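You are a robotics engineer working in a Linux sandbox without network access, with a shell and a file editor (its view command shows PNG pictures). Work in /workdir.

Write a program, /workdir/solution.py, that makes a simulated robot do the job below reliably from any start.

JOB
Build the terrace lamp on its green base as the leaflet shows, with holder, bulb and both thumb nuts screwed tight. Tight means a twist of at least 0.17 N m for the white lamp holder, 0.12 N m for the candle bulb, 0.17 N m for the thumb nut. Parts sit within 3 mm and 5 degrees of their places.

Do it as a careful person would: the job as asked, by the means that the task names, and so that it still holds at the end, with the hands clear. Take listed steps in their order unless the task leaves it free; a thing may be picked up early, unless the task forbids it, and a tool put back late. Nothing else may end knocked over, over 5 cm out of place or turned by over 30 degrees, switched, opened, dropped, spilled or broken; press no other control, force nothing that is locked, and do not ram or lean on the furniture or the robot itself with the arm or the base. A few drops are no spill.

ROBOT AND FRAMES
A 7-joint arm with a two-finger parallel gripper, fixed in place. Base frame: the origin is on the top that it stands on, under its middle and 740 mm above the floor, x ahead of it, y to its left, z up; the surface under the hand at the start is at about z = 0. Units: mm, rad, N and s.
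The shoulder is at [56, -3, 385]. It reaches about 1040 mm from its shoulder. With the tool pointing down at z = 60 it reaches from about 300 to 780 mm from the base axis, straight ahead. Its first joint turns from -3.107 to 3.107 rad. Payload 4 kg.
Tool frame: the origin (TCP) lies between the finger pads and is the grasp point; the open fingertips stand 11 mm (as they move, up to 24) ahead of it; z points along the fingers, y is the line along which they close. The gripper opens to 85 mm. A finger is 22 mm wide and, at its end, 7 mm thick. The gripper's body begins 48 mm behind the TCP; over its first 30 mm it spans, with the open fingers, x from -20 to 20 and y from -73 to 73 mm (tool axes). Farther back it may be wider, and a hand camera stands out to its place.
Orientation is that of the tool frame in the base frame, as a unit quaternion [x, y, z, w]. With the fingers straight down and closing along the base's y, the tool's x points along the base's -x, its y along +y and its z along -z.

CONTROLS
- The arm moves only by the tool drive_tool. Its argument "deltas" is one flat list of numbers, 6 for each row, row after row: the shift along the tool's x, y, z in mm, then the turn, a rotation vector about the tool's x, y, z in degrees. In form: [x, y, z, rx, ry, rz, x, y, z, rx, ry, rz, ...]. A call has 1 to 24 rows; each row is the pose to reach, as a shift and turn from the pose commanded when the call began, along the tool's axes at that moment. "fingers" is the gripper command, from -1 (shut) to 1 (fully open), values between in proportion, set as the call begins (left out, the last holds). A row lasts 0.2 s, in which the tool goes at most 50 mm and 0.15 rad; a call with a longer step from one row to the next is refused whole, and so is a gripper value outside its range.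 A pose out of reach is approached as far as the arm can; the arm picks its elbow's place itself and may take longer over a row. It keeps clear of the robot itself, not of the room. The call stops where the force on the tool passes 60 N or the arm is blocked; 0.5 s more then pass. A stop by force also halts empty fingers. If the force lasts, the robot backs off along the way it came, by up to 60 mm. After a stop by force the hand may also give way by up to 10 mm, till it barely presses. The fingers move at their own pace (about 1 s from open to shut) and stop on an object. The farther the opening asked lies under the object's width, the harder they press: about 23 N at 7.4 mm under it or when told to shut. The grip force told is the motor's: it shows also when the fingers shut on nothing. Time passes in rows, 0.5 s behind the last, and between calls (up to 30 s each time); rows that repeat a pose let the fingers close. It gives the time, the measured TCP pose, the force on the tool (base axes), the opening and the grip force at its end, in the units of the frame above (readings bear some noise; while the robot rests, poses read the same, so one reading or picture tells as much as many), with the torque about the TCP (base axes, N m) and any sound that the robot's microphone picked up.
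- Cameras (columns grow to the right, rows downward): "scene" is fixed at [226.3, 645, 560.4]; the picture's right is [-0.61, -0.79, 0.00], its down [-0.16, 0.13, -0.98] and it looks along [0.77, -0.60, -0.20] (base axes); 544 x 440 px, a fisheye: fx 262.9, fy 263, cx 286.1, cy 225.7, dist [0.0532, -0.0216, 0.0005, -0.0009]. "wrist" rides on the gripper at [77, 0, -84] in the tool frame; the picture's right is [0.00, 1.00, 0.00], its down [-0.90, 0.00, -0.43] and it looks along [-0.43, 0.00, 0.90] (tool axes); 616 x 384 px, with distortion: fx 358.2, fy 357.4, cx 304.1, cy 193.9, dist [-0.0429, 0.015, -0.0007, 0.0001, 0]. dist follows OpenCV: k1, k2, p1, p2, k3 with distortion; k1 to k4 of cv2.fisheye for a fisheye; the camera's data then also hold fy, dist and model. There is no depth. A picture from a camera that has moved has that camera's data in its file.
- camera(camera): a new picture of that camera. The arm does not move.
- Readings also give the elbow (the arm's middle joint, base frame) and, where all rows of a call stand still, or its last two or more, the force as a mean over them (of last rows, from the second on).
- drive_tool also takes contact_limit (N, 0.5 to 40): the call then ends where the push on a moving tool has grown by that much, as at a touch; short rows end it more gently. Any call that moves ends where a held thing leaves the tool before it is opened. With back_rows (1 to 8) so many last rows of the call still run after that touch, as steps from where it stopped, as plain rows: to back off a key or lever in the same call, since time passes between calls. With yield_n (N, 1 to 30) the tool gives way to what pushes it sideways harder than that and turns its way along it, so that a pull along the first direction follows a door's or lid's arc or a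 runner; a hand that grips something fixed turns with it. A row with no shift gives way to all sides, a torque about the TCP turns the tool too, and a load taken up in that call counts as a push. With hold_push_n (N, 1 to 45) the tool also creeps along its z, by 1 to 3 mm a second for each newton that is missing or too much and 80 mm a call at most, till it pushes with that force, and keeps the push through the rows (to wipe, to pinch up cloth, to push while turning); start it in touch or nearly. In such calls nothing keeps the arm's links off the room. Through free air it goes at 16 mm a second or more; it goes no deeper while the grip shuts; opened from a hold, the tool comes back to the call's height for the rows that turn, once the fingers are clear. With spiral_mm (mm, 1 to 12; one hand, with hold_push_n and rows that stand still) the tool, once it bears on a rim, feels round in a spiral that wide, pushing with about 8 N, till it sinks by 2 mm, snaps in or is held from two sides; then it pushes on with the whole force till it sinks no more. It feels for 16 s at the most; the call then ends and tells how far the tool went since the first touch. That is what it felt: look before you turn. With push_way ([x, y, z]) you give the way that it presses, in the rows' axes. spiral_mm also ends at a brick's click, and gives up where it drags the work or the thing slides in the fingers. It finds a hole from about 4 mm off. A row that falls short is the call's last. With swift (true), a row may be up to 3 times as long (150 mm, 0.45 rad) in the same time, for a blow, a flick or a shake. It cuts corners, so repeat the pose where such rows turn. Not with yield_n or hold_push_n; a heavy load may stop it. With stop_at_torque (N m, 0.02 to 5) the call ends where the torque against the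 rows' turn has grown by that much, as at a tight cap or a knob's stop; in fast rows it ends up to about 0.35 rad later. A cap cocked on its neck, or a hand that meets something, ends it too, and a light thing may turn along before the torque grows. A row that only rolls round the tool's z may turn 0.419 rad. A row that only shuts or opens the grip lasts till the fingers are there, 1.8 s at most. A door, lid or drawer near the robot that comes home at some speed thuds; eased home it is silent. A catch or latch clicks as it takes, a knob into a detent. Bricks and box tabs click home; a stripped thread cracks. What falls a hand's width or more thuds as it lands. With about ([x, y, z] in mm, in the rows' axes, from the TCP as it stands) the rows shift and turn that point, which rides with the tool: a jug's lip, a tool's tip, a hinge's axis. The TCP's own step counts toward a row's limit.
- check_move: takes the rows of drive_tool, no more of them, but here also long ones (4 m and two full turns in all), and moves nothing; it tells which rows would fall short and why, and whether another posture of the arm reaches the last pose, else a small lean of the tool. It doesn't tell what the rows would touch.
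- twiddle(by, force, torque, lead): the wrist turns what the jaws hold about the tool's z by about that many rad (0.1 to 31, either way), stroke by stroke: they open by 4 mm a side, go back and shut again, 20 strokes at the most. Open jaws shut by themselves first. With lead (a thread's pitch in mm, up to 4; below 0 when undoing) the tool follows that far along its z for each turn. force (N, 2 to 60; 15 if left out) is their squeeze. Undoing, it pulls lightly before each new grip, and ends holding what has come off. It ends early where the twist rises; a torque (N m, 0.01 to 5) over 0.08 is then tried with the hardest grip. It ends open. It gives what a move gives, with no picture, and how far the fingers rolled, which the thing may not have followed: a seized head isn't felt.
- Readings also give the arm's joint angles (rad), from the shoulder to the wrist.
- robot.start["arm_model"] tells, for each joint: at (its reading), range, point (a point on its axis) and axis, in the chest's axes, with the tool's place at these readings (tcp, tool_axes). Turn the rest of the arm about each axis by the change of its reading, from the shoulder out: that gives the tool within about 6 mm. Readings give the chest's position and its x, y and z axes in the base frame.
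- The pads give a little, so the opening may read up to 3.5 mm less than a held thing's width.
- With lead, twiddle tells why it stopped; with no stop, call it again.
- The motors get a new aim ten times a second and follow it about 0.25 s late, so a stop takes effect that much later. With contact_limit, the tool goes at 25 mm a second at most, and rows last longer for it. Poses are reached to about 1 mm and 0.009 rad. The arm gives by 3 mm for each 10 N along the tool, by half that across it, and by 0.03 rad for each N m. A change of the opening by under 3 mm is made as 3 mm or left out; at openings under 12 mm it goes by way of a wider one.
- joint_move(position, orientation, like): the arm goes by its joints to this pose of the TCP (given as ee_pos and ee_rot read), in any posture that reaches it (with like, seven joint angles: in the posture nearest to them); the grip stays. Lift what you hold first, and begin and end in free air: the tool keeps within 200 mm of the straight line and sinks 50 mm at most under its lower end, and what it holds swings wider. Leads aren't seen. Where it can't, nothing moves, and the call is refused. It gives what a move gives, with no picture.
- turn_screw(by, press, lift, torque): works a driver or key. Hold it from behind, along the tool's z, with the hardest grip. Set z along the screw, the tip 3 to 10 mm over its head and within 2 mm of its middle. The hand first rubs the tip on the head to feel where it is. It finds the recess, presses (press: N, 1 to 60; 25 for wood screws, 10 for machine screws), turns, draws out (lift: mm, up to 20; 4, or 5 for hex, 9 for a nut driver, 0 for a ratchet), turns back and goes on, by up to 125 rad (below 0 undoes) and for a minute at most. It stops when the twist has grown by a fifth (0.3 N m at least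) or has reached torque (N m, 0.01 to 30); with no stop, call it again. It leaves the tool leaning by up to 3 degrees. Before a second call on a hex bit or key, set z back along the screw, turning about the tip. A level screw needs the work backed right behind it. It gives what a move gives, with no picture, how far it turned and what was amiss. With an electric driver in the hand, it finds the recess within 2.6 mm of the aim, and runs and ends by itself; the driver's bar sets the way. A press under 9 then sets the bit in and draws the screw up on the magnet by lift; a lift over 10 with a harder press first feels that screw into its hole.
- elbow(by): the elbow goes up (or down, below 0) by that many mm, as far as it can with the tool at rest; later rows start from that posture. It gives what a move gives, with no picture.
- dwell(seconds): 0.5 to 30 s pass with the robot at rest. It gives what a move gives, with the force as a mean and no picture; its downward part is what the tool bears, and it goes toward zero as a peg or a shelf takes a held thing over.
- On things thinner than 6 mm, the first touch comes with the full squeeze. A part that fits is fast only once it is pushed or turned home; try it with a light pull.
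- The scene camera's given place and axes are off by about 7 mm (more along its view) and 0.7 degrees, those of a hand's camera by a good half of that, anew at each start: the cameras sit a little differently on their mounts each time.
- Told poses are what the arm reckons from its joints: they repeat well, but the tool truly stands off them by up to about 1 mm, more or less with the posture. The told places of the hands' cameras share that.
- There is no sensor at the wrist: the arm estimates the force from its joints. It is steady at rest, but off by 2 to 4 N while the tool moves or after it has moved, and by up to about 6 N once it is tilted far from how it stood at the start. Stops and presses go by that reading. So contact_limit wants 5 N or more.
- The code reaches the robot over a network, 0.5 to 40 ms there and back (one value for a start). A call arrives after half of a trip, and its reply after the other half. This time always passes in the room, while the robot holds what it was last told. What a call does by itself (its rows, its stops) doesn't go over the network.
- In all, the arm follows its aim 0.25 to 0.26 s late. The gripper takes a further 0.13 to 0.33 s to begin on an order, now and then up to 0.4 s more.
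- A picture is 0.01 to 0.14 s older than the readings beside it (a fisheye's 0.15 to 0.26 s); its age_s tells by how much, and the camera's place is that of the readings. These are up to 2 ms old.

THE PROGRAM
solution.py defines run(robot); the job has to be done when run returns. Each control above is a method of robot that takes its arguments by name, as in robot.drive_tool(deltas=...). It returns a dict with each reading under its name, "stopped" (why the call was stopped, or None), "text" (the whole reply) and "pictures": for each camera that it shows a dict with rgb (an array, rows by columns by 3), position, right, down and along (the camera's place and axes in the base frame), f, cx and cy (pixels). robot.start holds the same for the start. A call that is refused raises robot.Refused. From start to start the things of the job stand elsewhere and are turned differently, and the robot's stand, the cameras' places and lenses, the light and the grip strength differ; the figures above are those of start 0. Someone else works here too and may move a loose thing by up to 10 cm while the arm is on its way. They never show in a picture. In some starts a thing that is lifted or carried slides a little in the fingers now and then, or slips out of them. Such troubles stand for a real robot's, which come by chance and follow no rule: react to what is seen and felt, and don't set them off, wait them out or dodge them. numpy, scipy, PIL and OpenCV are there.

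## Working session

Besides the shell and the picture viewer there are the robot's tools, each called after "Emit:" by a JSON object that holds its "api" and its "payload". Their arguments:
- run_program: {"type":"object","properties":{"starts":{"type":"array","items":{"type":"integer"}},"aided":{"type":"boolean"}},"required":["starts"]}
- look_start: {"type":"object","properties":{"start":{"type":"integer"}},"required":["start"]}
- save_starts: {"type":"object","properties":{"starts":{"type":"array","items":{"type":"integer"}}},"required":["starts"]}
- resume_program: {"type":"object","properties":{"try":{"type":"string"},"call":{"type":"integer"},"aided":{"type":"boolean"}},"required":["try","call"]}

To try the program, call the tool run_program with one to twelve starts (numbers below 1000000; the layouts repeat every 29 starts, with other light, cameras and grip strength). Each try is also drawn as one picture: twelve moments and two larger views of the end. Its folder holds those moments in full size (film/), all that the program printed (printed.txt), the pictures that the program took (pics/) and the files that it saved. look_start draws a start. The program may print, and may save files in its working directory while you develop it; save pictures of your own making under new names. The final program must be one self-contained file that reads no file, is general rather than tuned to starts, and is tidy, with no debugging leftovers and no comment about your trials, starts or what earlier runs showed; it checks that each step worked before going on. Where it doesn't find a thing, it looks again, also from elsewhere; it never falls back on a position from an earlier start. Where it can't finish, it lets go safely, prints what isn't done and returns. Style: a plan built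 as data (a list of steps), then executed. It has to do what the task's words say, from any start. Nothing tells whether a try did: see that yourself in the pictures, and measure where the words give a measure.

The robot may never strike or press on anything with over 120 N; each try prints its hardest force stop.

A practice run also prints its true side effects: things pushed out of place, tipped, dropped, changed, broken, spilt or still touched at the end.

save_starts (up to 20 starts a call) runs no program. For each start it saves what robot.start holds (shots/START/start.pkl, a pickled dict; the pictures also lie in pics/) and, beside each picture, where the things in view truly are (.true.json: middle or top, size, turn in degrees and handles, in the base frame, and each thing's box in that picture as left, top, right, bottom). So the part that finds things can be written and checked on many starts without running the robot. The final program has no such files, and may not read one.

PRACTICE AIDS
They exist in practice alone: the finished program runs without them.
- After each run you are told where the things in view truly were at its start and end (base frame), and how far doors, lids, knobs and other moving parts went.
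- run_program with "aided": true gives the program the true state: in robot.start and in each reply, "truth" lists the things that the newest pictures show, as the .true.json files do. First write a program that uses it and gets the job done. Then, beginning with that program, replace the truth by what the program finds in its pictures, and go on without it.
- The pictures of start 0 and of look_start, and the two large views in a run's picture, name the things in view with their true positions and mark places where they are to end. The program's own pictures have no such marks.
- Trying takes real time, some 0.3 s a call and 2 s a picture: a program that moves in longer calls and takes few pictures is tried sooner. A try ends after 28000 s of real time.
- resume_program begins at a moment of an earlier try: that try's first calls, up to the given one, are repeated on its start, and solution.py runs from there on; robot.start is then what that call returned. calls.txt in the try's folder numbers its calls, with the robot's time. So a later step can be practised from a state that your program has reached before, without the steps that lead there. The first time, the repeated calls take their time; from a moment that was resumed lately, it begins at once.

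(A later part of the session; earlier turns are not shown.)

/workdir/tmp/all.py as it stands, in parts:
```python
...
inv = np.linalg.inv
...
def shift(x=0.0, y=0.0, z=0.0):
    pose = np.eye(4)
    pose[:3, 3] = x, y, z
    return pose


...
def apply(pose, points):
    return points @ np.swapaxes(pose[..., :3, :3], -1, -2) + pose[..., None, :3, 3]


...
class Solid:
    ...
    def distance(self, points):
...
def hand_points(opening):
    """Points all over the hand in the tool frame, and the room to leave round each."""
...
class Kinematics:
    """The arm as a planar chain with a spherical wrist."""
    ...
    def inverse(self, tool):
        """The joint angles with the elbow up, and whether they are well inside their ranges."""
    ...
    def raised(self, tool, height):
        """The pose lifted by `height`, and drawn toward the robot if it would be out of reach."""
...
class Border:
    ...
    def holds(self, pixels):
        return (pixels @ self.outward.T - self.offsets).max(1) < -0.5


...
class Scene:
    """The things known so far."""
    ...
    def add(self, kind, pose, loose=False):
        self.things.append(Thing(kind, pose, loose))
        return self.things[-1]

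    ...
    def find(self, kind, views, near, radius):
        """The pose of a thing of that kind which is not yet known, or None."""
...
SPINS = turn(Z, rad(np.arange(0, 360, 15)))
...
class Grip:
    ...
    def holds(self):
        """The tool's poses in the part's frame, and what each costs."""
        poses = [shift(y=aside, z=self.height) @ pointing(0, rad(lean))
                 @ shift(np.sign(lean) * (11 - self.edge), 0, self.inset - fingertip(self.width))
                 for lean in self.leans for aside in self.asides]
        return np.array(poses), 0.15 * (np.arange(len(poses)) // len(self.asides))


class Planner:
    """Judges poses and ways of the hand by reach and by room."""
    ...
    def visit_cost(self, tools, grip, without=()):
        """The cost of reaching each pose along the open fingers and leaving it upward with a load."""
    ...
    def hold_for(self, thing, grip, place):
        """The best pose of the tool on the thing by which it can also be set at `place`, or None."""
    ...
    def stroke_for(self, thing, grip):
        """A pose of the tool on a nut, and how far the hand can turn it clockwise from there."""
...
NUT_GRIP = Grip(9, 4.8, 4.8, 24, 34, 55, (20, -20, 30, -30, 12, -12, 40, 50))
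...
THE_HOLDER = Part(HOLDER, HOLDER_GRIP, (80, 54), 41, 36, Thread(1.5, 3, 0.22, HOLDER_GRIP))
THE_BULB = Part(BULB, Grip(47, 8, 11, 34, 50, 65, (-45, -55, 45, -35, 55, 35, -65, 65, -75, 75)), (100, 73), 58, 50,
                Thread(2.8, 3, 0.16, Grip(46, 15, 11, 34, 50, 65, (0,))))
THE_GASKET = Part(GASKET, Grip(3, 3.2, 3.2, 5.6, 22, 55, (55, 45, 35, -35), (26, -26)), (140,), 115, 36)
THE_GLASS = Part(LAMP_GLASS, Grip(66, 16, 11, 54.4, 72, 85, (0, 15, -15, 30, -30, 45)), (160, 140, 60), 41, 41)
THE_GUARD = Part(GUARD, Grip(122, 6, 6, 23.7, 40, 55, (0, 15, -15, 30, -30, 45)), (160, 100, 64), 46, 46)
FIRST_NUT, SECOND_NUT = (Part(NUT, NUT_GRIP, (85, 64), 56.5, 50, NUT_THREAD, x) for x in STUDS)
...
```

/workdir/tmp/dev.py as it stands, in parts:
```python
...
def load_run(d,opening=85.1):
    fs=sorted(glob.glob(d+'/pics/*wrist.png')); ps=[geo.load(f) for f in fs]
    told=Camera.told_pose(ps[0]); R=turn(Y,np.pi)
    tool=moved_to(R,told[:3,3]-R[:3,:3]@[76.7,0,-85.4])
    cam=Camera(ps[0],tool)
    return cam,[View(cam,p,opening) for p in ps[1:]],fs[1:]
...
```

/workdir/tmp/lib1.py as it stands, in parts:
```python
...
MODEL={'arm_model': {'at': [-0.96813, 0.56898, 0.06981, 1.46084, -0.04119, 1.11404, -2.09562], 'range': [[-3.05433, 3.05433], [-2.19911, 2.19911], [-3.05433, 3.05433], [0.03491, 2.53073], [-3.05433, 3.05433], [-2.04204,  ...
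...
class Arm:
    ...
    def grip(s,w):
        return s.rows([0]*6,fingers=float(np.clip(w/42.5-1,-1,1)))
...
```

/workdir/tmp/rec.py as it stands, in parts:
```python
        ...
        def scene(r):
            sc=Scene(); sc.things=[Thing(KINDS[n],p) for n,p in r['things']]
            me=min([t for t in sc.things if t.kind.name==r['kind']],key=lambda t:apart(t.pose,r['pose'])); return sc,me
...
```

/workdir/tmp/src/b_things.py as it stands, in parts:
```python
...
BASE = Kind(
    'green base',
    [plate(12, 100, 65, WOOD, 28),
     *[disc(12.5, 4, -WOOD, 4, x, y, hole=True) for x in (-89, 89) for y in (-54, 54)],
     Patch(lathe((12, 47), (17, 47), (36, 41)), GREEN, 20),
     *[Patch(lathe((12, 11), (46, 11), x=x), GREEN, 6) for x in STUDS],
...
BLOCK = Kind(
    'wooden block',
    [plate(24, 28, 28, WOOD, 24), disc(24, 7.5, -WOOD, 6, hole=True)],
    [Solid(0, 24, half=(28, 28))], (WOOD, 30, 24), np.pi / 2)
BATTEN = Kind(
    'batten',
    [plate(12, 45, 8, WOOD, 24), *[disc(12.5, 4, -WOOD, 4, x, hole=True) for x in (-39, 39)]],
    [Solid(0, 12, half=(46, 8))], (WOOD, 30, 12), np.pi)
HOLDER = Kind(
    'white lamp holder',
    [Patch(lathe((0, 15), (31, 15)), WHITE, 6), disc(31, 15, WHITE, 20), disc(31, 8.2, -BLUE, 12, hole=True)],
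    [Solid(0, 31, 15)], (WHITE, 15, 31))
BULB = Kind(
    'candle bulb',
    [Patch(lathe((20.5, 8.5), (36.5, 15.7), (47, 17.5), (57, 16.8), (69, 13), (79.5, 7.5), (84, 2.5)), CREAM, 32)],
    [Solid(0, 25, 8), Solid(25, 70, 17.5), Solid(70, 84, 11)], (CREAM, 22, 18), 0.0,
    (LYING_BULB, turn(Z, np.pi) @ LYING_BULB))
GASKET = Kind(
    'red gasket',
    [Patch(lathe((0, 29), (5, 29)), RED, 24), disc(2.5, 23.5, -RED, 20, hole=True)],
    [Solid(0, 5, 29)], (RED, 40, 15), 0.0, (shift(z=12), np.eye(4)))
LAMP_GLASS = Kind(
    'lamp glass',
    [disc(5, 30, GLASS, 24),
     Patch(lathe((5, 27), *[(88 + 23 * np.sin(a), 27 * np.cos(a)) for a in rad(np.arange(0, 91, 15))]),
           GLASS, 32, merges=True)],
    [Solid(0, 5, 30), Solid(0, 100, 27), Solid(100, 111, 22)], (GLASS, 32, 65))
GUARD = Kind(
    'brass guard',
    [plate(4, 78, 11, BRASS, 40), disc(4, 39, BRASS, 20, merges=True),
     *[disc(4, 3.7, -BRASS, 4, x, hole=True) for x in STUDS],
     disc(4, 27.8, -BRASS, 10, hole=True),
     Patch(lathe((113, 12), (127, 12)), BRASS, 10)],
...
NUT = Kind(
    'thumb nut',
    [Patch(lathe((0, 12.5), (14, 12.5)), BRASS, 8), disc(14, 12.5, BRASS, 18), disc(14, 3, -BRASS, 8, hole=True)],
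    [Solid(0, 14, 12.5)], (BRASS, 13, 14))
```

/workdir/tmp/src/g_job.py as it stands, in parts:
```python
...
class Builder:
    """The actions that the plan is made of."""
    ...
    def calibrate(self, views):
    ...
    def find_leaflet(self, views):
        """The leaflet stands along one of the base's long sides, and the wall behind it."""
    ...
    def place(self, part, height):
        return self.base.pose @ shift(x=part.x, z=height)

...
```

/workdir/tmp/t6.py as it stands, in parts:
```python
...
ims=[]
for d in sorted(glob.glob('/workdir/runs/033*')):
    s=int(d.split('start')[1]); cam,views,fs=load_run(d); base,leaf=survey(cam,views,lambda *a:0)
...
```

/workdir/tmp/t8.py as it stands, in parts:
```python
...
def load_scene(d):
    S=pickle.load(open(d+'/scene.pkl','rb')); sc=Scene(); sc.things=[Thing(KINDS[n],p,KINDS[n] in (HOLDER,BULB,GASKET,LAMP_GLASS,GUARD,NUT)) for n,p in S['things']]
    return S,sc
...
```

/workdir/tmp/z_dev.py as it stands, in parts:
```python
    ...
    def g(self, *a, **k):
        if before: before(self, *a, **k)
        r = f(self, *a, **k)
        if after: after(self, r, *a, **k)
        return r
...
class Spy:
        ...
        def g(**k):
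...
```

Emit:
{"api": "run_program", "payload": {"starts": [0,1,2,3], "aided": true}}

```text
start 0: the program ran to its end; ended at 418 s after 163 calls; force stops 0; side effects: none; picture: runs/036_start0/film.png
truly, at the start (base frame, mm): red gasket middle [690.0, -280.0, 15.0], turned 90.0 degrees; lamp glass middle [364.0, -319.0, 56.0], turned -83.0 degrees; brass guard middle [211.0, -258.0, 64.0], turned 129.0 degrees; white lamp holder middle [563.0, -100.0, 16.0], turned -125.0 degrees; candle bulb middle [684.0, -44.0, 18.0], turned -129.0 degrees; thumb nut middle [328.0, -221.0, 7.0], turned -56.0 degrees; thumb nut middle [482.0, -96.0, 7.0], turned -131.0 degrees; leaflet middle [610.0, -515.0, 133.0], turned 172.0 degrees
truly, at the end (base frame, mm): red gasket middle [690.0, -280.0, 15.0], turned 90.0 degrees; lamp glass middle [364.0, -319.0, 56.0], turned -83.0 degrees; brass guard middle [211.0, -258.0, 64.0], turned 129.0 degrees; white lamp holder middle [510.0, -220.0, 52.0], turned -130.0 degrees; candle bulb middle [510.0, -220.0, 92.0], turned -112.0 degrees; thumb nut middle [328.0, -221.0, 7.0], turned -56.0 degrees; thumb nut middle [482.0, -96.0, 7.0], turned -131.0 degrees; leaflet middle [610.0, -515.0, 133.0], turned 172.0 degrees
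Could not lay the gasket round the collar: the hand has no room to take the red gasket.

start 1: the program ran to its end; ended at 396 s after 137 calls; force stops 0; side effects: none; picture: runs/036_start1/film.png
truly, at the start (base frame, mm): red gasket middle [290.0, -686.0, 15.0], turned 45.0 degrees; lamp glass middle [238.0, -329.0, 56.0], turned 114.0 degrees; brass guard middle [42.0, -285.0, 64.0], turned 22.0 degrees; white lamp holder middle [208.0, -678.0, 16.0], turned 120.0 degrees; candle bulb middle [464.0, -521.0, 18.0], turned -89.0 degrees; thumb nut middle [323.0, -356.0, 7.0], turned -129.0 degrees; thumb nut middle [310.0, -431.0, 7.0], turned 173.0 degrees
truly, at the end (base frame, mm): red gasket middle [290.0, -686.0, 15.0], turned 45.0 degrees; lamp glass middle [238.0, -329.0, 56.0], turned 114.0 degrees; brass guard middle [42.0, -285.0, 64.0], turned 22.0 degrees; white lamp holder middle [205.0, -516.0, 52.0], turned 126.0 degrees; candle bulb middle [205.0, -516.0, 92.0], turned -164.0 degrees; thumb nut middle [323.0, -356.0, 7.0], turned -129.0 degrees; thumb nut middle [310.0, -431.0, 7.0], turned 173.0 degrees; leaflet middle [-2.0, -708.0, 133.0], turned 139.0 degrees
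Could not lay the gasket round the collar: the hand has no room to take the red gasket.

start 2: the program ran to its end; ended at 244 s after 84 calls; force stops 0; side effects: none; picture: runs/036_start2/film.png
truly, at the start (base frame, mm): red gasket middle [640.0, -280.0, 15.0], turned 90.0 degrees; lamp glass middle [373.0, -52.0, 56.0], turned 26.0 degrees; brass guard middle [185.0, -265.0, 64.0], turned 54.0 degrees; white lamp holder middle [832.0, -244.0, 16.0], turned 124.0 degrees; candle bulb middle [597.0, -354.0, 18.0], turned -61.0 degrees; thumb nut middle [417.0, -321.0, 7.0], turned -145.0 degrees; thumb nut middle [466.0, -326.0, 7.0], turned 14.0 degrees; leaflet middle [494.0, -533.0, 133.0], turned -180.0 degrees
truly, at the end (base frame, mm): red gasket middle [640.0, -280.0, 15.0], turned 90.0 degrees; lamp glass middle [373.0, -52.0, 56.0], turned 26.0 degrees; brass guard middle [185.0, -265.0, 64.0], turned 54.0 degrees; white lamp holder middle [460.0, -220.0, 52.0], turned -124.0 degrees; candle bulb middle [597.0, -354.0, 18.0], turned -61.0 degrees; thumb nut middle [417.0, -321.0, 7.0], turned -145.0 degrees; thumb nut middle [466.0, -326.0, 7.0], turned 14.0 degrees; leaflet middle [494.0, -533.0, 133.0], turned -180.0 degrees
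Could not set the bulb in the holder: the hand has no room to take the candle bulb.

start 3: the program ran to its end; ended at 233 s after 86 calls; force stops 0; side effects: none; picture: runs/036_start3/film.png
truly, at the start (base frame, mm): red gasket middle [360.0, 230.0, 15.0], turned -90.0 degrees; lamp glass middle [473.0, 282.0, 56.0], turned -119.0 degrees; brass guard middle [849.0, 53.0, 64.0], turned -97.0 degrees; white lamp holder middle [661.0, -2.0, 16.0], turned -125.0 degrees; candle bulb middle [452.0, -29.0, 18.0], turned 155.0 degrees; thumb nut middle [398.0, 88.0, 7.0], turned 8.0 degrees; thumb nut middle [742.0, 177.0, 7.0], turned 168.0 degrees; leaflet middle [501.0, 473.0, 133.0], turned -8.0 degrees
truly, at the end (base frame, mm): red gasket middle [360.0, 230.0, 15.0], turned -90.0 degrees; lamp glass middle [473.0, 282.0, 56.0], turned -119.0 degrees; brass guard middle [849.0, 53.0, 64.0], turned -97.0 degrees; white lamp holder middle [540.0, 170.0, 52.0], turned -109.0 degrees; candle bulb middle [452.0, -29.0, 18.0], turned 155.0 degrees; thumb nut middle [398.0, 88.0, 7.0], turned 8.0 degrees; leaflet middle [501.0, 473.0, 133.0], turned -8.0 degrees
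Could not set the bulb in the holder: the hand has no room to take the candle bulb.
```

```bash
cd /workdir/tmp && cat ../runs/036_start[01]/log.txt | cut -c1-190; python rec.py 036 "'bulb' in kind" 4 "(170,120)"
```

```text
== find the base and the parts c0 t0.0 cpu0
   base [ 509.5 -219.9] ['base', 'guard', 'block', 'batten', 'gasket', 'holder', 'nut', 'nut', 'bulb', 'glass']
== set the holder on the base c35 t65.0 cpu25
  reach white lamp holder [562.5 -99.8  39.7] lean 0 q [-0.2  1.   0.   1.6 -0.   0.5 -0.1] c35
   reached err [-0.7 -0.1 -0.5] tilt 0
   load p14 c47 w29.6 [ 0.  -0.1 -0. ] [ 0.   0.  -0.2] [0.89, 0.67] at [ 52.3 120.3  -0. ] 0.4 base [ 0.2 -0.4 -0. ] err [-1.1 -0.1 -0.5] tilt 0
   load p15 c52 w29.1 [ 0.  -0.1 -0. ] [ 0.1 -0.  -0. ] [0.57, 0.57] at [  0.5  -0.8 149.3] 0.3 base [-0.  -0.2 -0. ] err [-0.   0.3 -0.1] tilt 1
   load p16 c55 w29.1 [ 0. -0.  0.] [-0.1 -0.  -0.2] [0.68, 0.63] at [-0.5  0.8 80.1] 0.3 base [ 0.3 -0.2  0. ] err [-0.8  0.7 -0.3] tilt 0
   load p17 c58 w29.1 [-0. -0.  0.] [0.2 0.  0.1] [0.42, 0.36] at [ 0.2 -0.4 53.8] 0.2 base [ 0.5 -0.2  0. ] err [-0.8  0.5 -0.7] tilt 1
   [60] drive_tool stop: stopped in row 21: the force on the tool changed by as much as was ask   [0.1, 1.1, 1.3] 
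   load p18 c62 w29.1 [-0. -0. -0.] [ 0.2 -0.   0.1] [0.56, 0.62] at [-0.3  0.4 40.6] 0.1 base [ 0.3 -0.2  0. ] err [-0.5  0.2  0.1] tilt 0
   inspect p19 [ 0.2 -0.1  0.9  0.1  0.2] 0.94 1.0 [([510.0, -220.0, 56.0], 0)]
== screw the holder tight c67 t125.4 cpu26
  reach white lamp holder [ 509.6 -220.    80.7] lean 0 q [-0.5  0.9  0.   1.7  0.   0.6 -0.1] c67
   reached err [-0.2 -0.1  0.5] tilt 0
   [78] twiddle stop: the twist at the wrist rose to the torque asked for   [0.1, 0.9, -0.6] 2.496
   inspect p22 [-0.1 -0.   1.5  0.2 -0.2] 0.94 1.0 [([510.0, -220.0, 52.0], 0)]
== set the bulb in the holder c83 t229.5 cpu27
  reach candle bulb [667.4 -38.2  25.4] lean 57 q [ 0.1  1.3  0.   2.  -0.4 -1.1 -0.1] c83
   reached err [ 0.3 -0.5  0. ] tilt 102
   load p25 c98 w34.4 [-0. -0.  0.] [-0.5  0.1 -0.5] [0.75, 0.73] at [213.7 162.2  27.8] 101.8 base [ 0. -0. -0.] err [ 0.5 -0.8  1.2] tilt 101
   load p26 c107 w34.4 [-0. -0.  0.] [-0.4  0.  -0.6] [0.18, 0.27] at [  0.3   1.5 149.3] 0.1 base [ 0.  -0.4 -0. ] err [-0.2  0.2 -0.7] tilt 1
   load p27 c110 w34.4 [ 0.  0. -0.] [0.1 0.  0.1] [-0.05, 0.25] at [ -0.1  -0.2 100. ] 0.1 base [ 0.2 -0.4 -0. ] err [-0.5  0.5 -3. ] tilt 4
   load p28 c113 w34.4 [ 0.  0. -0.] [0.1 0.  0.1] [-0.07, 0.23] at [-0.2  0.2 73.1] 0.0 base [ 0.  -0.5 -0. ] err [-0.7 -0.3 -2.9] tilt 4
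   [115] drive_tool stop: stopped in row 17: the force on the tool changed by as much as was ask   [-1.5, 1.9, -1.1] 
   load p29 c117 w34.4 [ 0.  0. -0.] [0.  0.  0.1] [-0.06, 0.24] at [-0.1 -0.4 62.2] 0.3 base [ 0.2 -0.5 -0. ] err [-0.4  0.4 -2.8] tilt 4
   load p30 c120 w34.4 [ 0.  0. -0.] [0.  0.  0.1] [-0.06, 0.26] at [-0.4 -0.6 73. ] 0.3 base [ 0.1 -0.5 -0. ] err [-0.7  0.2 -3. ] tilt 4
   [122] drive_tool stop: stopped in row 19: the force on the tool changed by as much as was ask   [-1.1, 3.6, -2.1] 
   load p31 c124 w34.4 [ 0.  0. -0.] [0.  0.  0.1] [-0.05, 0.25] at [-0.5  0.2 61.4] 0.0 base [ 0.  -0.5 -0. ] err [-1.  -0.1 -2.6] tilt 4
   load p32 c127 w34.4 [ 0.  0. -0.] [0.  0.  0.1] [-0.05, 0.25] at [ 1.2 -0.2 73. ] 0.3 base [ 0.  -0.5 -0. ] err [-0.5  0.5 -3. ] tilt 4
   [129] drive_tool stop: stopped in row 17: the force on the tool changed by as much as was ask   [-1.2, 1.2, -1.8] 
   load p33 c131 w34.4 [ 0.  0. -0.] [0.  0.  0.1] [-0.05, 0.23] at [ 0.8  0.5 63. ] 0.1 base [ 0.4 -0.5 -0. ] err [-0.3 -0.  -3. ] tilt 4
   load p34 c134 w34.4 [ 0.  0. -0.] [0.  0.  0.1] [-0.06, 0.28] at [ 0.5 -0.4 73.3] 0.4 base [ 0.1 -0.3 -0. ] err [-0.2  0.6 -2.7] tilt 4
   load p35 c138 w34.4 [-0. -0.  0.] [-0. -0. -0.] [-0.03, 0.31] at [-0.2  0.2 56. ] 0.4 base [ 0.2 -0.5 -0. ] err [-0.5  0.1 -2. ] tilt 0
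   inspect p36 [0. 0. 0. 0. 0.] 0.0 0.0 [([510.0, -220.0, 100.0], 0)]
   inspect p37 [ 0.5 -0.3 -0.2 -0.2 -0.2] 0.76 1.0 [([510.0, -220.0, 100.0], 0)]
== screw the bulb tight c147 t313.0 cpu29
  reach candle bulb [ 509.6 -219.9  112.2] lean 0 q [-0.5  0.8  0.   1.7  0.   0.7 -0.1] c147
   reached err [-0.5  0.1  0. ] tilt 0
   [158] twiddle stop: the twist at the wrist rose to the torque asked for   [-0.7, 1.9, -0.3] 2.496
   inspect p40 [-0.6 -0.5  0.4 -0.3  0.4] 0.8 1.0 [([510.0, -220.0, 92.0], 0)]
== lay the gasket round the collar c163 t418.4 cpu29
   TROUBLE the hand has no room to take the red gasket c163 p40 ['mount', 'take']
== find the base and the parts c0 t0.0 cpu0
   base [ 205.2 -516.2] ['base', 'guard', 'block', 'batten', 'gasket', 'holder', 'nut', 'nut', 'bulb', 'glass']
== set the holder on the base c34 t60.9 cpu22
  reach white lamp holder [ 207.9 -678.8   39.7] lean 0 q [-1.4  1.3  0.   0.7  0.   1.1  0. ] c34
   reached err [-0.3  0.5 -0.5] tilt 0
   load p14 c47 w28.7 [-0.  -0.1  0. ] [-0.2 -0.1 -0.3] [0.89, 0.89] at [-115.5  112.6   -0.4] 0.2 base [ 0.   0.1 -0. ] err [ 0.2  0.4 -0.6] tilt 0
   load p15 c52 w28.7 [-0.  0. -0.] [-0. -0. -0.] [0.67, 0.7] at [ -0.1   0.5 149.2] 0.2 base [-0.2  0.3  0. ] err [-0.1  0.   0. ] tilt 0
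   load p16 c55 w28.7 [-0. -0.  0.] [-0.4 -0.  -0.4] [0.71, 0.73] at [ 0.5 -0.8 80.8] 0.3 base [-0.3  0.5  0.1] err [-0.8  1.2 -0.4] tilt 0
   load p17 c58 w28.7 [-0. -0.  0.] [-0.4  0.  -0.4] [0.6, 0.61] at [-0.1 -0.  53.4] 0.2 base [-0.4  0.6  0. ] err [-0.8  1.1  0.2] tilt 0
   [60] drive_tool stop: stopped in row 21: the force on the tool changed by as much as was ask   [0.2, -0.3, 2.0] 
   load p18 c62 w28.7 [-0. -0.  0.] [-0.8  0.  -0.8] [0.73, 0.71] at [ 0.4 -0.  41.3] 0.2 base [-0.5  0.5  0.1] err [-0.1 -0.6  1.1] tilt 0
   inspect p19 [-0.1  0.1  1.3 -0.  -0.2] 0.94 1.0 [([205.0, -516.0, 56.0], 0)]
== screw the holder tight c67 t121.8 cpu24
  reach white lamp holder [ 205.  -516.6   81. ] lean 0 q [-1.3  0.9  0.   1.5 -0.   0.7 -0. ] c67
   reached err [ 0.1 -0.6  0.8] tilt 0
   [78] twiddle stop: the twist at the wrist rose to the torque asked for   [-1.2, 0.0, 0.5] 2.496
   inspect p22 [ 0.1 -0.   2.2 -0.1  0.3] 0.93 1.0 [([205.0, -516.0, 52.0], 0)]
== set the bulb in the holder c83 t225.4 cpu24
  reach candle bulb [ 450.4 -529.6   25.4] lean 56 q [-1.3  1.6  0.   0.6 -0.9  1.4  2.2] c83
   reached err [0.8 0.2 0. ] tilt 102
   load p25 c97 w34.8 [-0.  0.  0.] [ 0.1  0.1 -0.1] [0.64, 0.68] at [-197.2 -221.3   26.9] 101.3 base [-0. -0. -0.] err [2.  0.4 1. ] tilt 101
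   load p26 c102 w34.8 [ 0. -0. -0.] [-0.1  0.1 -0.2] [0.0, 0.33] at [ -0.9  -0.8 149.8] 0.3 base [ 0.   0.2 -0. ] err [ 0.2 -0.2 -0.9] tilt 1
   load p27 c105 w34.8 [ 0. -0. -0.] [-0.1  0.1 -0.2] [-0.04, 0.34] at [  1.1   0.1 100.7] 0.4 base [-0. -0. -0.] err [ 0.5  0.3 -1. ] tilt 2
   load p28 c108 w34.8 [ 0. -0. -0.] [-0.1  0.1 -0.2] [-0.11, 0.35] at [ 0.2  0.1 72.8] 0.3 base [-0. -0. -0.] err [-0.1  0.  -0.9] tilt 1
   load p29 c112 w34.8 [ 0. -0. -0.] [-0.2 -0.  -0.4] [0.0, 0.37] at [-0.2 -1.  58. ] 0.2 base [0.3 0.6 0. ] err [0.5 0.1 0.3] tilt 0
   inspect p30 [-0. -0.  0. -0.  0.] 0.0 0.0 [([205.0, -516.0, 100.0], 0)]
   inspect p31 [-0.2  0.4  0.3  0.2  0.1] 0.78 1.0 [([205.0, -516.0, 100.0], 0)]
== screw the bulb tight c121 t289.4 cpu25
  reach candle bulb [ 205.3 -516.3  112.5] lean 0 q [-1.3  0.9  0.   1.5 -0.   0.7 -0. ] c121
   reached err [-0.1 -0.4  0.3] tilt 0
   [132] twiddle stop: the twist at the wrist rose to the torque asked for   [0.5, 0.1, 2.4] 2.496
   inspect p34 [ 0.9  0.8  0.7  0.4 -0.4] 0.82 1.0 [([205.0, -516.0, 92.0], 0)]
== lay the gasket round the collar c137 t396.0 cpu26
   TROUBLE the hand has no room to take the red gasket c137 p34 ['mount', 'take']
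```

View /workdir/tmp/a.png

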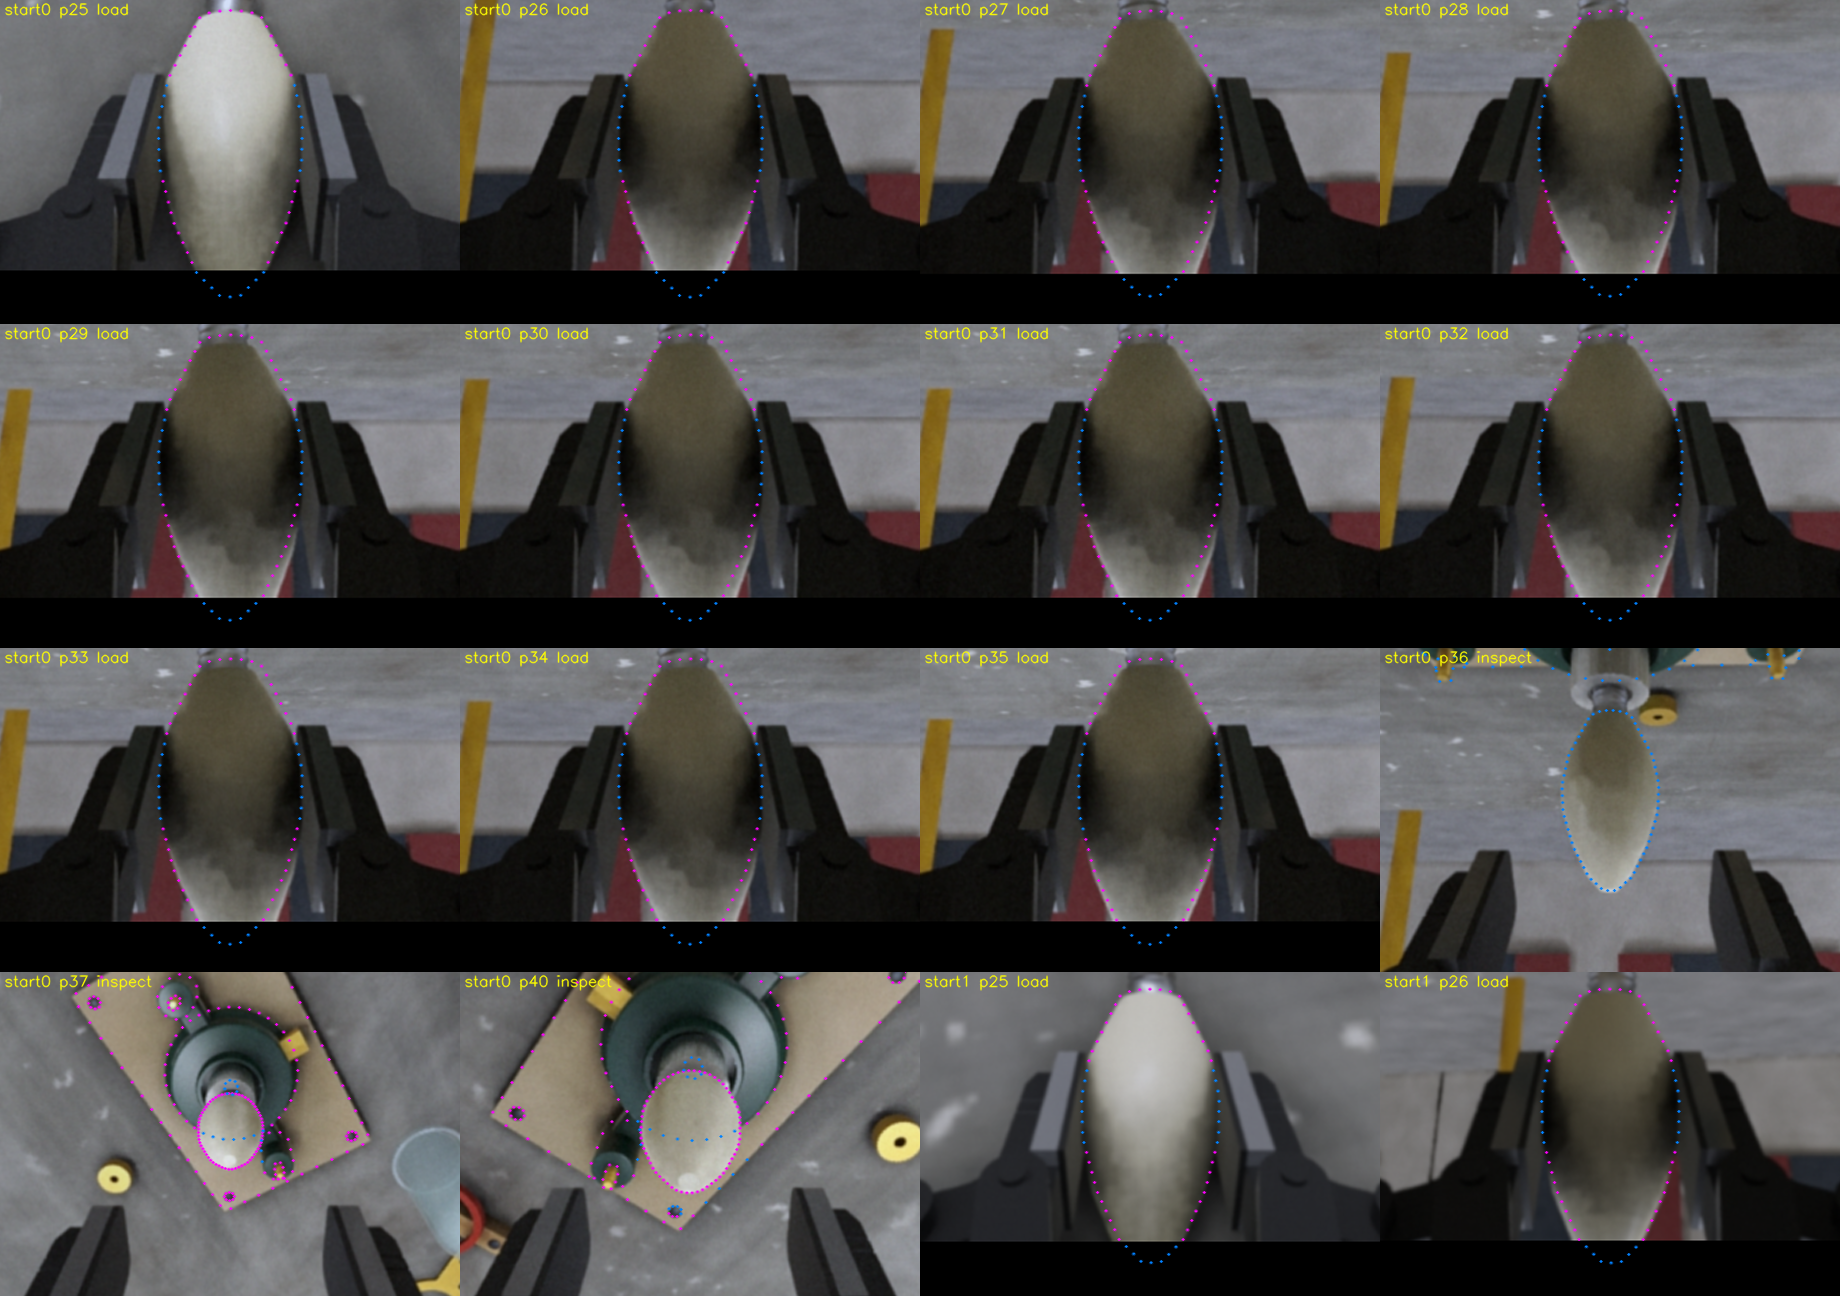

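```bash
cd /workdir/tmp && cat > mk033.py <<'EOF'
from dev import *
import pickle
class FakeArm: pass
for d in sorted(glob.glob('/workdir/runs/033*')):
    s=int(d.split('start')[1]); cam,views,fs=load_run(d)
    b=Builder.__new__(Builder); b.scene=Scene(); b.arm=FakeArm(); b.arm.camera=cam
    b.base=b.scene.add(BASE,b.scene.find(BASE,views,np.zeros(3),900)); b.calibrate(views); b.find_leaflet(views); miss=[]
    for kind in (GUARD, BLOCK, BATTEN, GASKET, HOLDER, NUT, NUT, BULB, LAMP_GLASS):
        pose=b.scene.find(kind,views,b.base.middle,520)
        if pose is not None: b.scene.add(kind,pose)
        else: miss.append(kind.name)
    print(s,miss,flush=True)
    pickle.dump(dict(things=[(x.kind.name,x.pose) for x in b.scene.things],told=cam.told_mount,mount=cam.mount),open(d+'/scene.pkl','wb'))
EOF
python mk033.py
cat > plan.py <<'EOF'
from dev import *
from t8 import load_scene
from lib1 import MODEL
kin=Kinematics(MODEL)
def scenes():
    D={}
    for d in sorted(glob.glob('/workdir/runs/*/scene.pkl')):
        d=os.path.dirname(d); S,sc=load_scene(d)
        if len(sc.things)==13: D[int(d.split('start')[1])%29]=d
    return dict(sorted(D.items()))
def lean(t): return round(np.degrees(np.arccos(-t[2,2]))*np.sign(t[2,0]+1e-9))
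if __name__=='__main__':
  for s,d in scenes().items():
    if len(sys.argv)>1 and str(s) not in sys.argv[1:]: continue
    S,sc=load_scene(d); P=Planner(kin,sc); base=sc.things[1]; out=[]; t0=time.time()
    for part in (THE_HOLDER,THE_BULB,THE_GASKET,THE_GLASS,THE_GUARD,FIRST_NUT,SECOND_NUT):
        th=[t for t in sc.things if t.loose and t.kind is part.kind][0]; place=base.pose@shift(part.x,0,part.release)
        h=P.hold_for(th,part.grip,place); n=part.kind.name.split()[-1][:3]
        if h is None:
            H=SPINS@part.grip.holds()[0][:,None]
            out.append(f"{n} NONE take{np.isfinite(P.visit_cost(th.pose@H,part.grip,[th])).sum(1).tolist()} set{np.isfinite(P.visit_cost(place@H,part.grip,[th])).sum(1).tolist()}")
        else: out.append(f"{n} {lean(th.pose@h)}/{P.visit_cost((th.pose@h)[None],part.grip,[th])[0]:.1f}")
        th.pose=base.pose@shift(part.x,0,part.seat); th.loose=False
        if part.kind is NUT:
            try: h,arc=P.stroke_for(th,part.grip); out[-1]+=f' arc{np.degrees(arc):.0f}@{lean(h)}'
            except Trouble: out[-1]+=' NOARC'
    print(s,' | '.join(out),round(time.time()-t0),flush=True)
EOF
python plan.py
```

```text
0 hol 0/0.0 | bul 57/0.2 | gas NONE take[0, 0, 0, 0, 0, 0, 0, 0] set[0, 0, 0, 0, 0, 0, 0, 0] | gla 0/0.1 | gua 0/0.3 | nut -20/0.0 arc45@-12 | nut -20/0.0 arc60@-20 8
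1 hol 0/0.1 | bul 56/0.6 | gas NONE take[0, 0, 0, 0, 0, 0, 0, 0] set[0, 0, 0, 0, 0, 0, 0, 0] | gla 0/0.2 | gua 0/0.4 | nut -20/0.0 arc60@-20 | nut -20/0.0 arc60@-12 8
2 hol 30/0.1 | bul NONE take[0, 0, 0, 0, 0, 0, 0, 0, 0, 0] set[12, 10, 13, 17, 9, 16, 6, 4, 5, 3] | gas NONE take[0, 0, 0, 0, 0, 0, 0, 0] set[0, 0, 0, 0, 0, 0, 0, 0] | gla -15/0.1 | gua 0/0.4 | nut -20/0.1 arc30@-12 | nut -20/0.0 arc60@-20 9
3 hol 0/0.0 | bul NONE take[0, 0, 0, 0, 0, 0, 0, 0, 0, 0] set[7, 6, 12, 14, 8, 14, 4, 5, 3, 4] | gas NONE take[0, 0, 0, 0, 0, 0, 0, 0] set[0, 0, 0, 0, 0, 0, 0, 0] | gla 0/0.0 | gua 15/0.3 | nut -20/0.0 arc60@30 | nut -20/0.2 arc60@-20 8
4 hol 0/0.0 | bul NONE take[0, 0, 0, 0, 0, 0, 0, 0, 0, 0] set[9, 7, 12, 17, 6, 16, 2, 1, 1, 0] | gas NONE take[0, 0, 0, 0, 0, 0, 0, 0] set[0, 0, 0, 0, 0, 0, 0, 0] | gla 0/0.1 | gua 15/0.2 | nut -20/0.1 arc60@-20 | nut -30/0.2 NOARC 8Traceback (most recent call last):
  File "/workdir/tmp/mk033.py", line 7, in <module>
    b.base=b.scene.add(BASE,b.scene.find(BASE,views,np.zeros(3),900)); b.calibrate(views); b.find_leaflet(views); miss=[]
                                                                       ~~~~~~~~~~~^^^^^^^
  File "/workdir/tmp/all.py", line 962, in calibrate
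    bases = [sight for sight in bases if sight.share(self.base.pose) > 0.4]
                                         ~~~~~~~~~~~^^^^^^^^^^^^^^^^
  File "/workdir/tmp/all.py", line 469, in share
    return self.contrast(pose, np.zeros((1, 3)), 2.5)[1][0]
           ~~~~~~~~~~~~~^^^^^^^^^^^^^^^^^^^^^^^^^^^^^
  File "/workdir/tmp/all.py", line 459, in contrast
    outline = self.outline(to_camera @ pose)
                           ~~~~~~~~~~^~~~~~
ValueError: matmul: Input operand 1 does not have enough dimensions (has 0, gufunc core with signature (n?,k),(k,m?)->(n?,m?) requires 1)
```

```bash
cd /workdir/tmp && sed -i 's/b.scene.find(BASE,views,np.zeros(3),900))/max([(score([Sight(v,BASE.patches,v.open_to_view())],p)[0],i,p) for i,v in enumerate(views) for p in [b.scene.find(BASE,[v],np.zeros(3),900)] if p is not None])[2])/' mk033.py && (python mk033.py > mk033.txt 2>&1 &) ; cat > why.py <<'EOF'
from plan import *
def why(P,tool,opening,without):
    q,ok=kin.inverse(tool); H,R=hand_points(round(opening)); pts=apply(tool,H); out=[] if ok else [f'IK{q.round(1)}']
    i=(pts[:,2]-R).argmin()
    if pts[i,2]-R[i]<0: out.append(f'table {pts[i,2]-R[i]:.1f}@{H[i].round()}')
    for t in P.scene.things:
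        if t in without: continue
        l=apply(inv(t.pose),pts); d=np.array([s.distance(l)-R for s in t.kind.solids]); j,i=np.unravel_index(d.argmin(),d.shape)
        if d.min()<0: out.append(f'{t.kind.name.split()[-1]}{j} {d.min():.1f}@{H[i].round()}')
    return ' '.join(out)
if __name__=='__main__':
    D=scenes()
    def setup(s,upto):
        S,sc=load_scene(D[s]); P=Planner(kin,sc); base=sc.things[1]
        for part in (THE_HOLDER,THE_BULB,THE_GASKET,THE_GLASS,THE_GUARD,FIRST_NUT,SECOND_NUT):
            th=[t for t in sc.things if t.loose and t.kind is part.kind][0]
            if part is upto: return P,base,th
            th.pose=base.pose@shift(part.x,0,part.seat); th.loose=False
    P,base,th=setup(0,THE_GASKET); g=THE_GASKET.grip; H=g.holds()[0]
    for k in (0,4):
      for i in (0,6,12,18): print('gas',k,i,why(P,th.pose@SPINS[i]@H[k],g.opening,[th]),'|',why(P,th.pose@SPINS[i]@H[k],g.width,[th]),'|| set',why(P,base.pose@shift(z=115)@SPINS[i]@H[k],g.opening,[th]),'|',why(P,base.pose@shift(z=115)@SPINS[i]@H[k],g.width,[th]))
    for s in (2,3,4):
        P,base,th=setup(s,THE_BULB); g=THE_BULB.grip; H=g.holds()[0]
        for k in (0,1,6,8):
            t=th.pose@SPINS[0]@H[k]
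            if t[2,2]>0: t=th.pose@SPINS[12]@H[k]
            print('bulb',s,lean(t),why(P,t,g.opening,[th]),'|',why(P,t,g.width,[th]),'|',why(P,t@shift(z=-65),g.opening,[th]),'|',why(P,kin.raised(t,150),g.opening,[th]))
    P,base,th=setup(0,FIRST_NUT); g=NUT_GRIP; H=g.holds()[0]
    for k in (0,2):
      for i in range(-5,6): print('nut',lean(H[k]),i*15,why(P,base.pose@shift(-66,0,50)@SPINS[i]@H[k],g.opening,[th]))
EOF
python why.py
```

```text
gas 0 0 base6 -4.6@[-58. -20. -85.] batten0 -3.3@[-11.  18.  24.] bulb2 -28.3@[  -0.   -0. -184.] | base6 -4.6@[-58. -20. -85.] batten0 -3.5@[-11.  10.  24.] bulb2 -28.3@[  -0.   -0. -184.] || set bulb2 -8.7@[ 0. 26. 16.] | bulb2 -4.5@[ 0. 18. 16.]
gas 0 6 IK[-0.7  1.8  0.   0.  -0.7  2.   2.2] leaflet0 -54.9@[  -0.   -0. -312.] batten0 -2.4@[-11.  18.  24.] | IK[-0.7  1.8  0.   0.  -0.7  2.   2.2] leaflet0 -54.9@[  -0.   -0. -312.] || set bulb2 -8.7@[ 0. 26. 16.] | bulb2 -4.5@[ 0. 18. 16.]
gas 0 12 IK[-0.3  1.8  0.   0.   0.4  2.3 -2.7] batten0 -3.3@[-11. -18.  24.] | IK[-0.3  1.8  0.   0.   0.4  2.3 -2.7] batten0 -3.5@[-11. -10.  24.] || set IK[-0.3  1.7  0.   0.   0.4  2.4 -2.7] bulb2 -8.7@[ 0. 26. 16.] | IK[-0.3  1.7  0.   0.   0.4  2.4 -2.7] bulb2 -4.5@[ 0. 18. 16.]
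gas 0 18 batten0 -1.6@[-11.  18.  24.] |  || set bulb2 -8.7@[ 0. 26. 16.] | bulb2 -4.5@[ 0. 18. 16.]
gas 4 0 batten0 -3.2@[-11.  18.  24.] | batten0 -3.5@[-11.  10.  24.] || set bulb2 -8.6@[ 0. 26. 16.] | bulb2 -3.8@[ 0. 18. 16.]
gas 4 6 IK[-0.7  1.7  0.   0.  -0.5  1.8  2.2] batten0 -2.4@[-11.  18.  24.] | IK[-0.7  1.7  0.   0.  -0.5  1.8  2.2] || set bulb2 -8.6@[ 0. 26. 16.] | bulb2 -3.8@[ 0. 18. 16.]
gas 4 12 IK[-0.4  1.7  0.   0.   0.2  2.  -2.7] batten0 -3.2@[-11. -18.  24.] | IK[-0.4  1.7  0.   0.   0.2  2.  -2.7] batten0 -3.5@[-11. -10.  24.] || set bulb2 -8.6@[ 0. 26. 16.] | bulb2 -3.8@[ 0. 18. 16.]
gas 4 18 batten0 -1.6@[-11.  18.  24.] |  || set bulb2 -8.6@[ 0. 26. 16.] | bulb2 -3.8@[ 0. 18. 16.]
bulb 2 56 IK[-0.9  1.8  0.   0.  -0.7  2.   2.2] leaflet0 -71.1@[  -0.   -0. -216.] wall0 -49.7@[  -0.   -0. -312.] | IK[-0.9  1.8  0.   0.  -0.7  2.   2.2] leaflet0 -71.1@[  -0.   -0. -216.] wall0 -49.7@[  -0.   -0. -312.] | IK[-1.   1.8  0.   0.  -0.7  2.1  2.2] leaflet0 -70.7@[  -0.   -0. -152.] wall0 -103.2@[  -0.   -0. -312.] | 
bulb 2 46 IK[-0.9  1.8  0.   0.  -0.6  1.9  2.2] leaflet0 -70.2@[  -0.   -0. -312.] wall0 -14.7@[  -0.   -0. -312.] | IK[-0.9  1.8  0.   0.  -0.6  1.9  2.2] leaflet0 -70.2@[  -0.   -0. -312.] wall0 -14.7@[  -0.   -0. -312.] | IK[-0.9  1.7  0.   0.  -0.6  2.   2.2] leaflet0 -70.5@[  -0.   -0. -248.] wall0 -61.2@[  -0.   -0. -312.] | 
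bulb 2 36 IK[-0.8  1.7  0.   0.  -0.5  1.8  2.2] leaflet0 -14.8@[  -0.   -0. -312.] | IK[-0.8  1.7  0.   0.  -0.5  1.8  2.2] leaflet0 -14.8@[  -0.   -0. -312.] | IK[-0.9  1.6  0.   0.  -0.5  1.9  2.2] leaflet0 -14.9@[  -0.   -0. -248.] wall0 -10.7@[  -0.   -0. -312.] | 
bulb 2 26  |  | IK[-0.8  1.6  0.   0.  -0.4  1.8  2.2] | 
bulb 3 56  |  |  | IK[-0.8  0.9  0.   2.5  1.3 -1.1  0.3]
bulb 3 46  |  | IK[-0.9  1.1  0.   2.5  1.1 -0.9  0.6] | IK[-0.7  0.7  0.   2.5  1.2 -0.8  0.1]
bulb 3 36  |  | IK[-0.7  0.9  0.   2.5  1.  -0.8  0.4] | 
bulb 3 26  |  |  | 
bulb 4 56  |  |  | 
bulb 4 46  |  |  | IK[-1.2  0.7  0.   2.5 -1.4  0.8 -3.1]
bulb 4 36  |  | IK[-1.2  0.9  0.   2.5  1.4 -0.6  0.5] | IK[-1.1  0.6  0.   2.5 -1.4  0.6  3. ]
bulb 4 26  |  | IK[-1.   0.8  0.   2.5  1.2 -0.5  0.4] | 
nut 20 -75 guard2 -19.0@[ 20. -70. -50.] bulb1 -1.2@[ 12. -49. -22.] glass1 -14.0@[ 20. -70. -50.]
nut 20 -60 guard2 -11.5@[ 19. -39. -14.] glass1 -3.5@[ 19. -39. -14.]
nut 20 -45 guard2 -3.9@[ 19. -39. -14.]
nut 20 -30 
nut 20 -15 
nut 20 0 
nut 20 15 
nut 20 30 
nut 20 45 guard2 -3.9@[ 19.  39. -14.]
nut 20 60 guard2 -11.5@[ 19.  39. -14.] glass1 -3.5@[ 19.  39. -14.]
nut 20 75 guard2 -19.0@[ 20.  70. -50.] bulb1 -1.2@[ 12.  49. -22.] glass1 -14.0@[ 20.  70. -50.]
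nut 30 -75 guard2 -12.6@[ 12. -49. -22.] glass1 -4.6@[ 12. -49. -22.]
nut 30 -60 guard2 -5.9@[ 19. -39. -14.]
nut 30 -45 
nut 30 -30 
nut 30 -15 
nut 30 0 
nut 30 15 
nut 30 30 
nut 30 45 
nut 30 60 guard2 -5.9@[ 19.  39. -14.]
nut 30 75 guard2 -12.6@[ 12.  49. -22.] glass1 -4.6@[ 12.  49. -22.]
```

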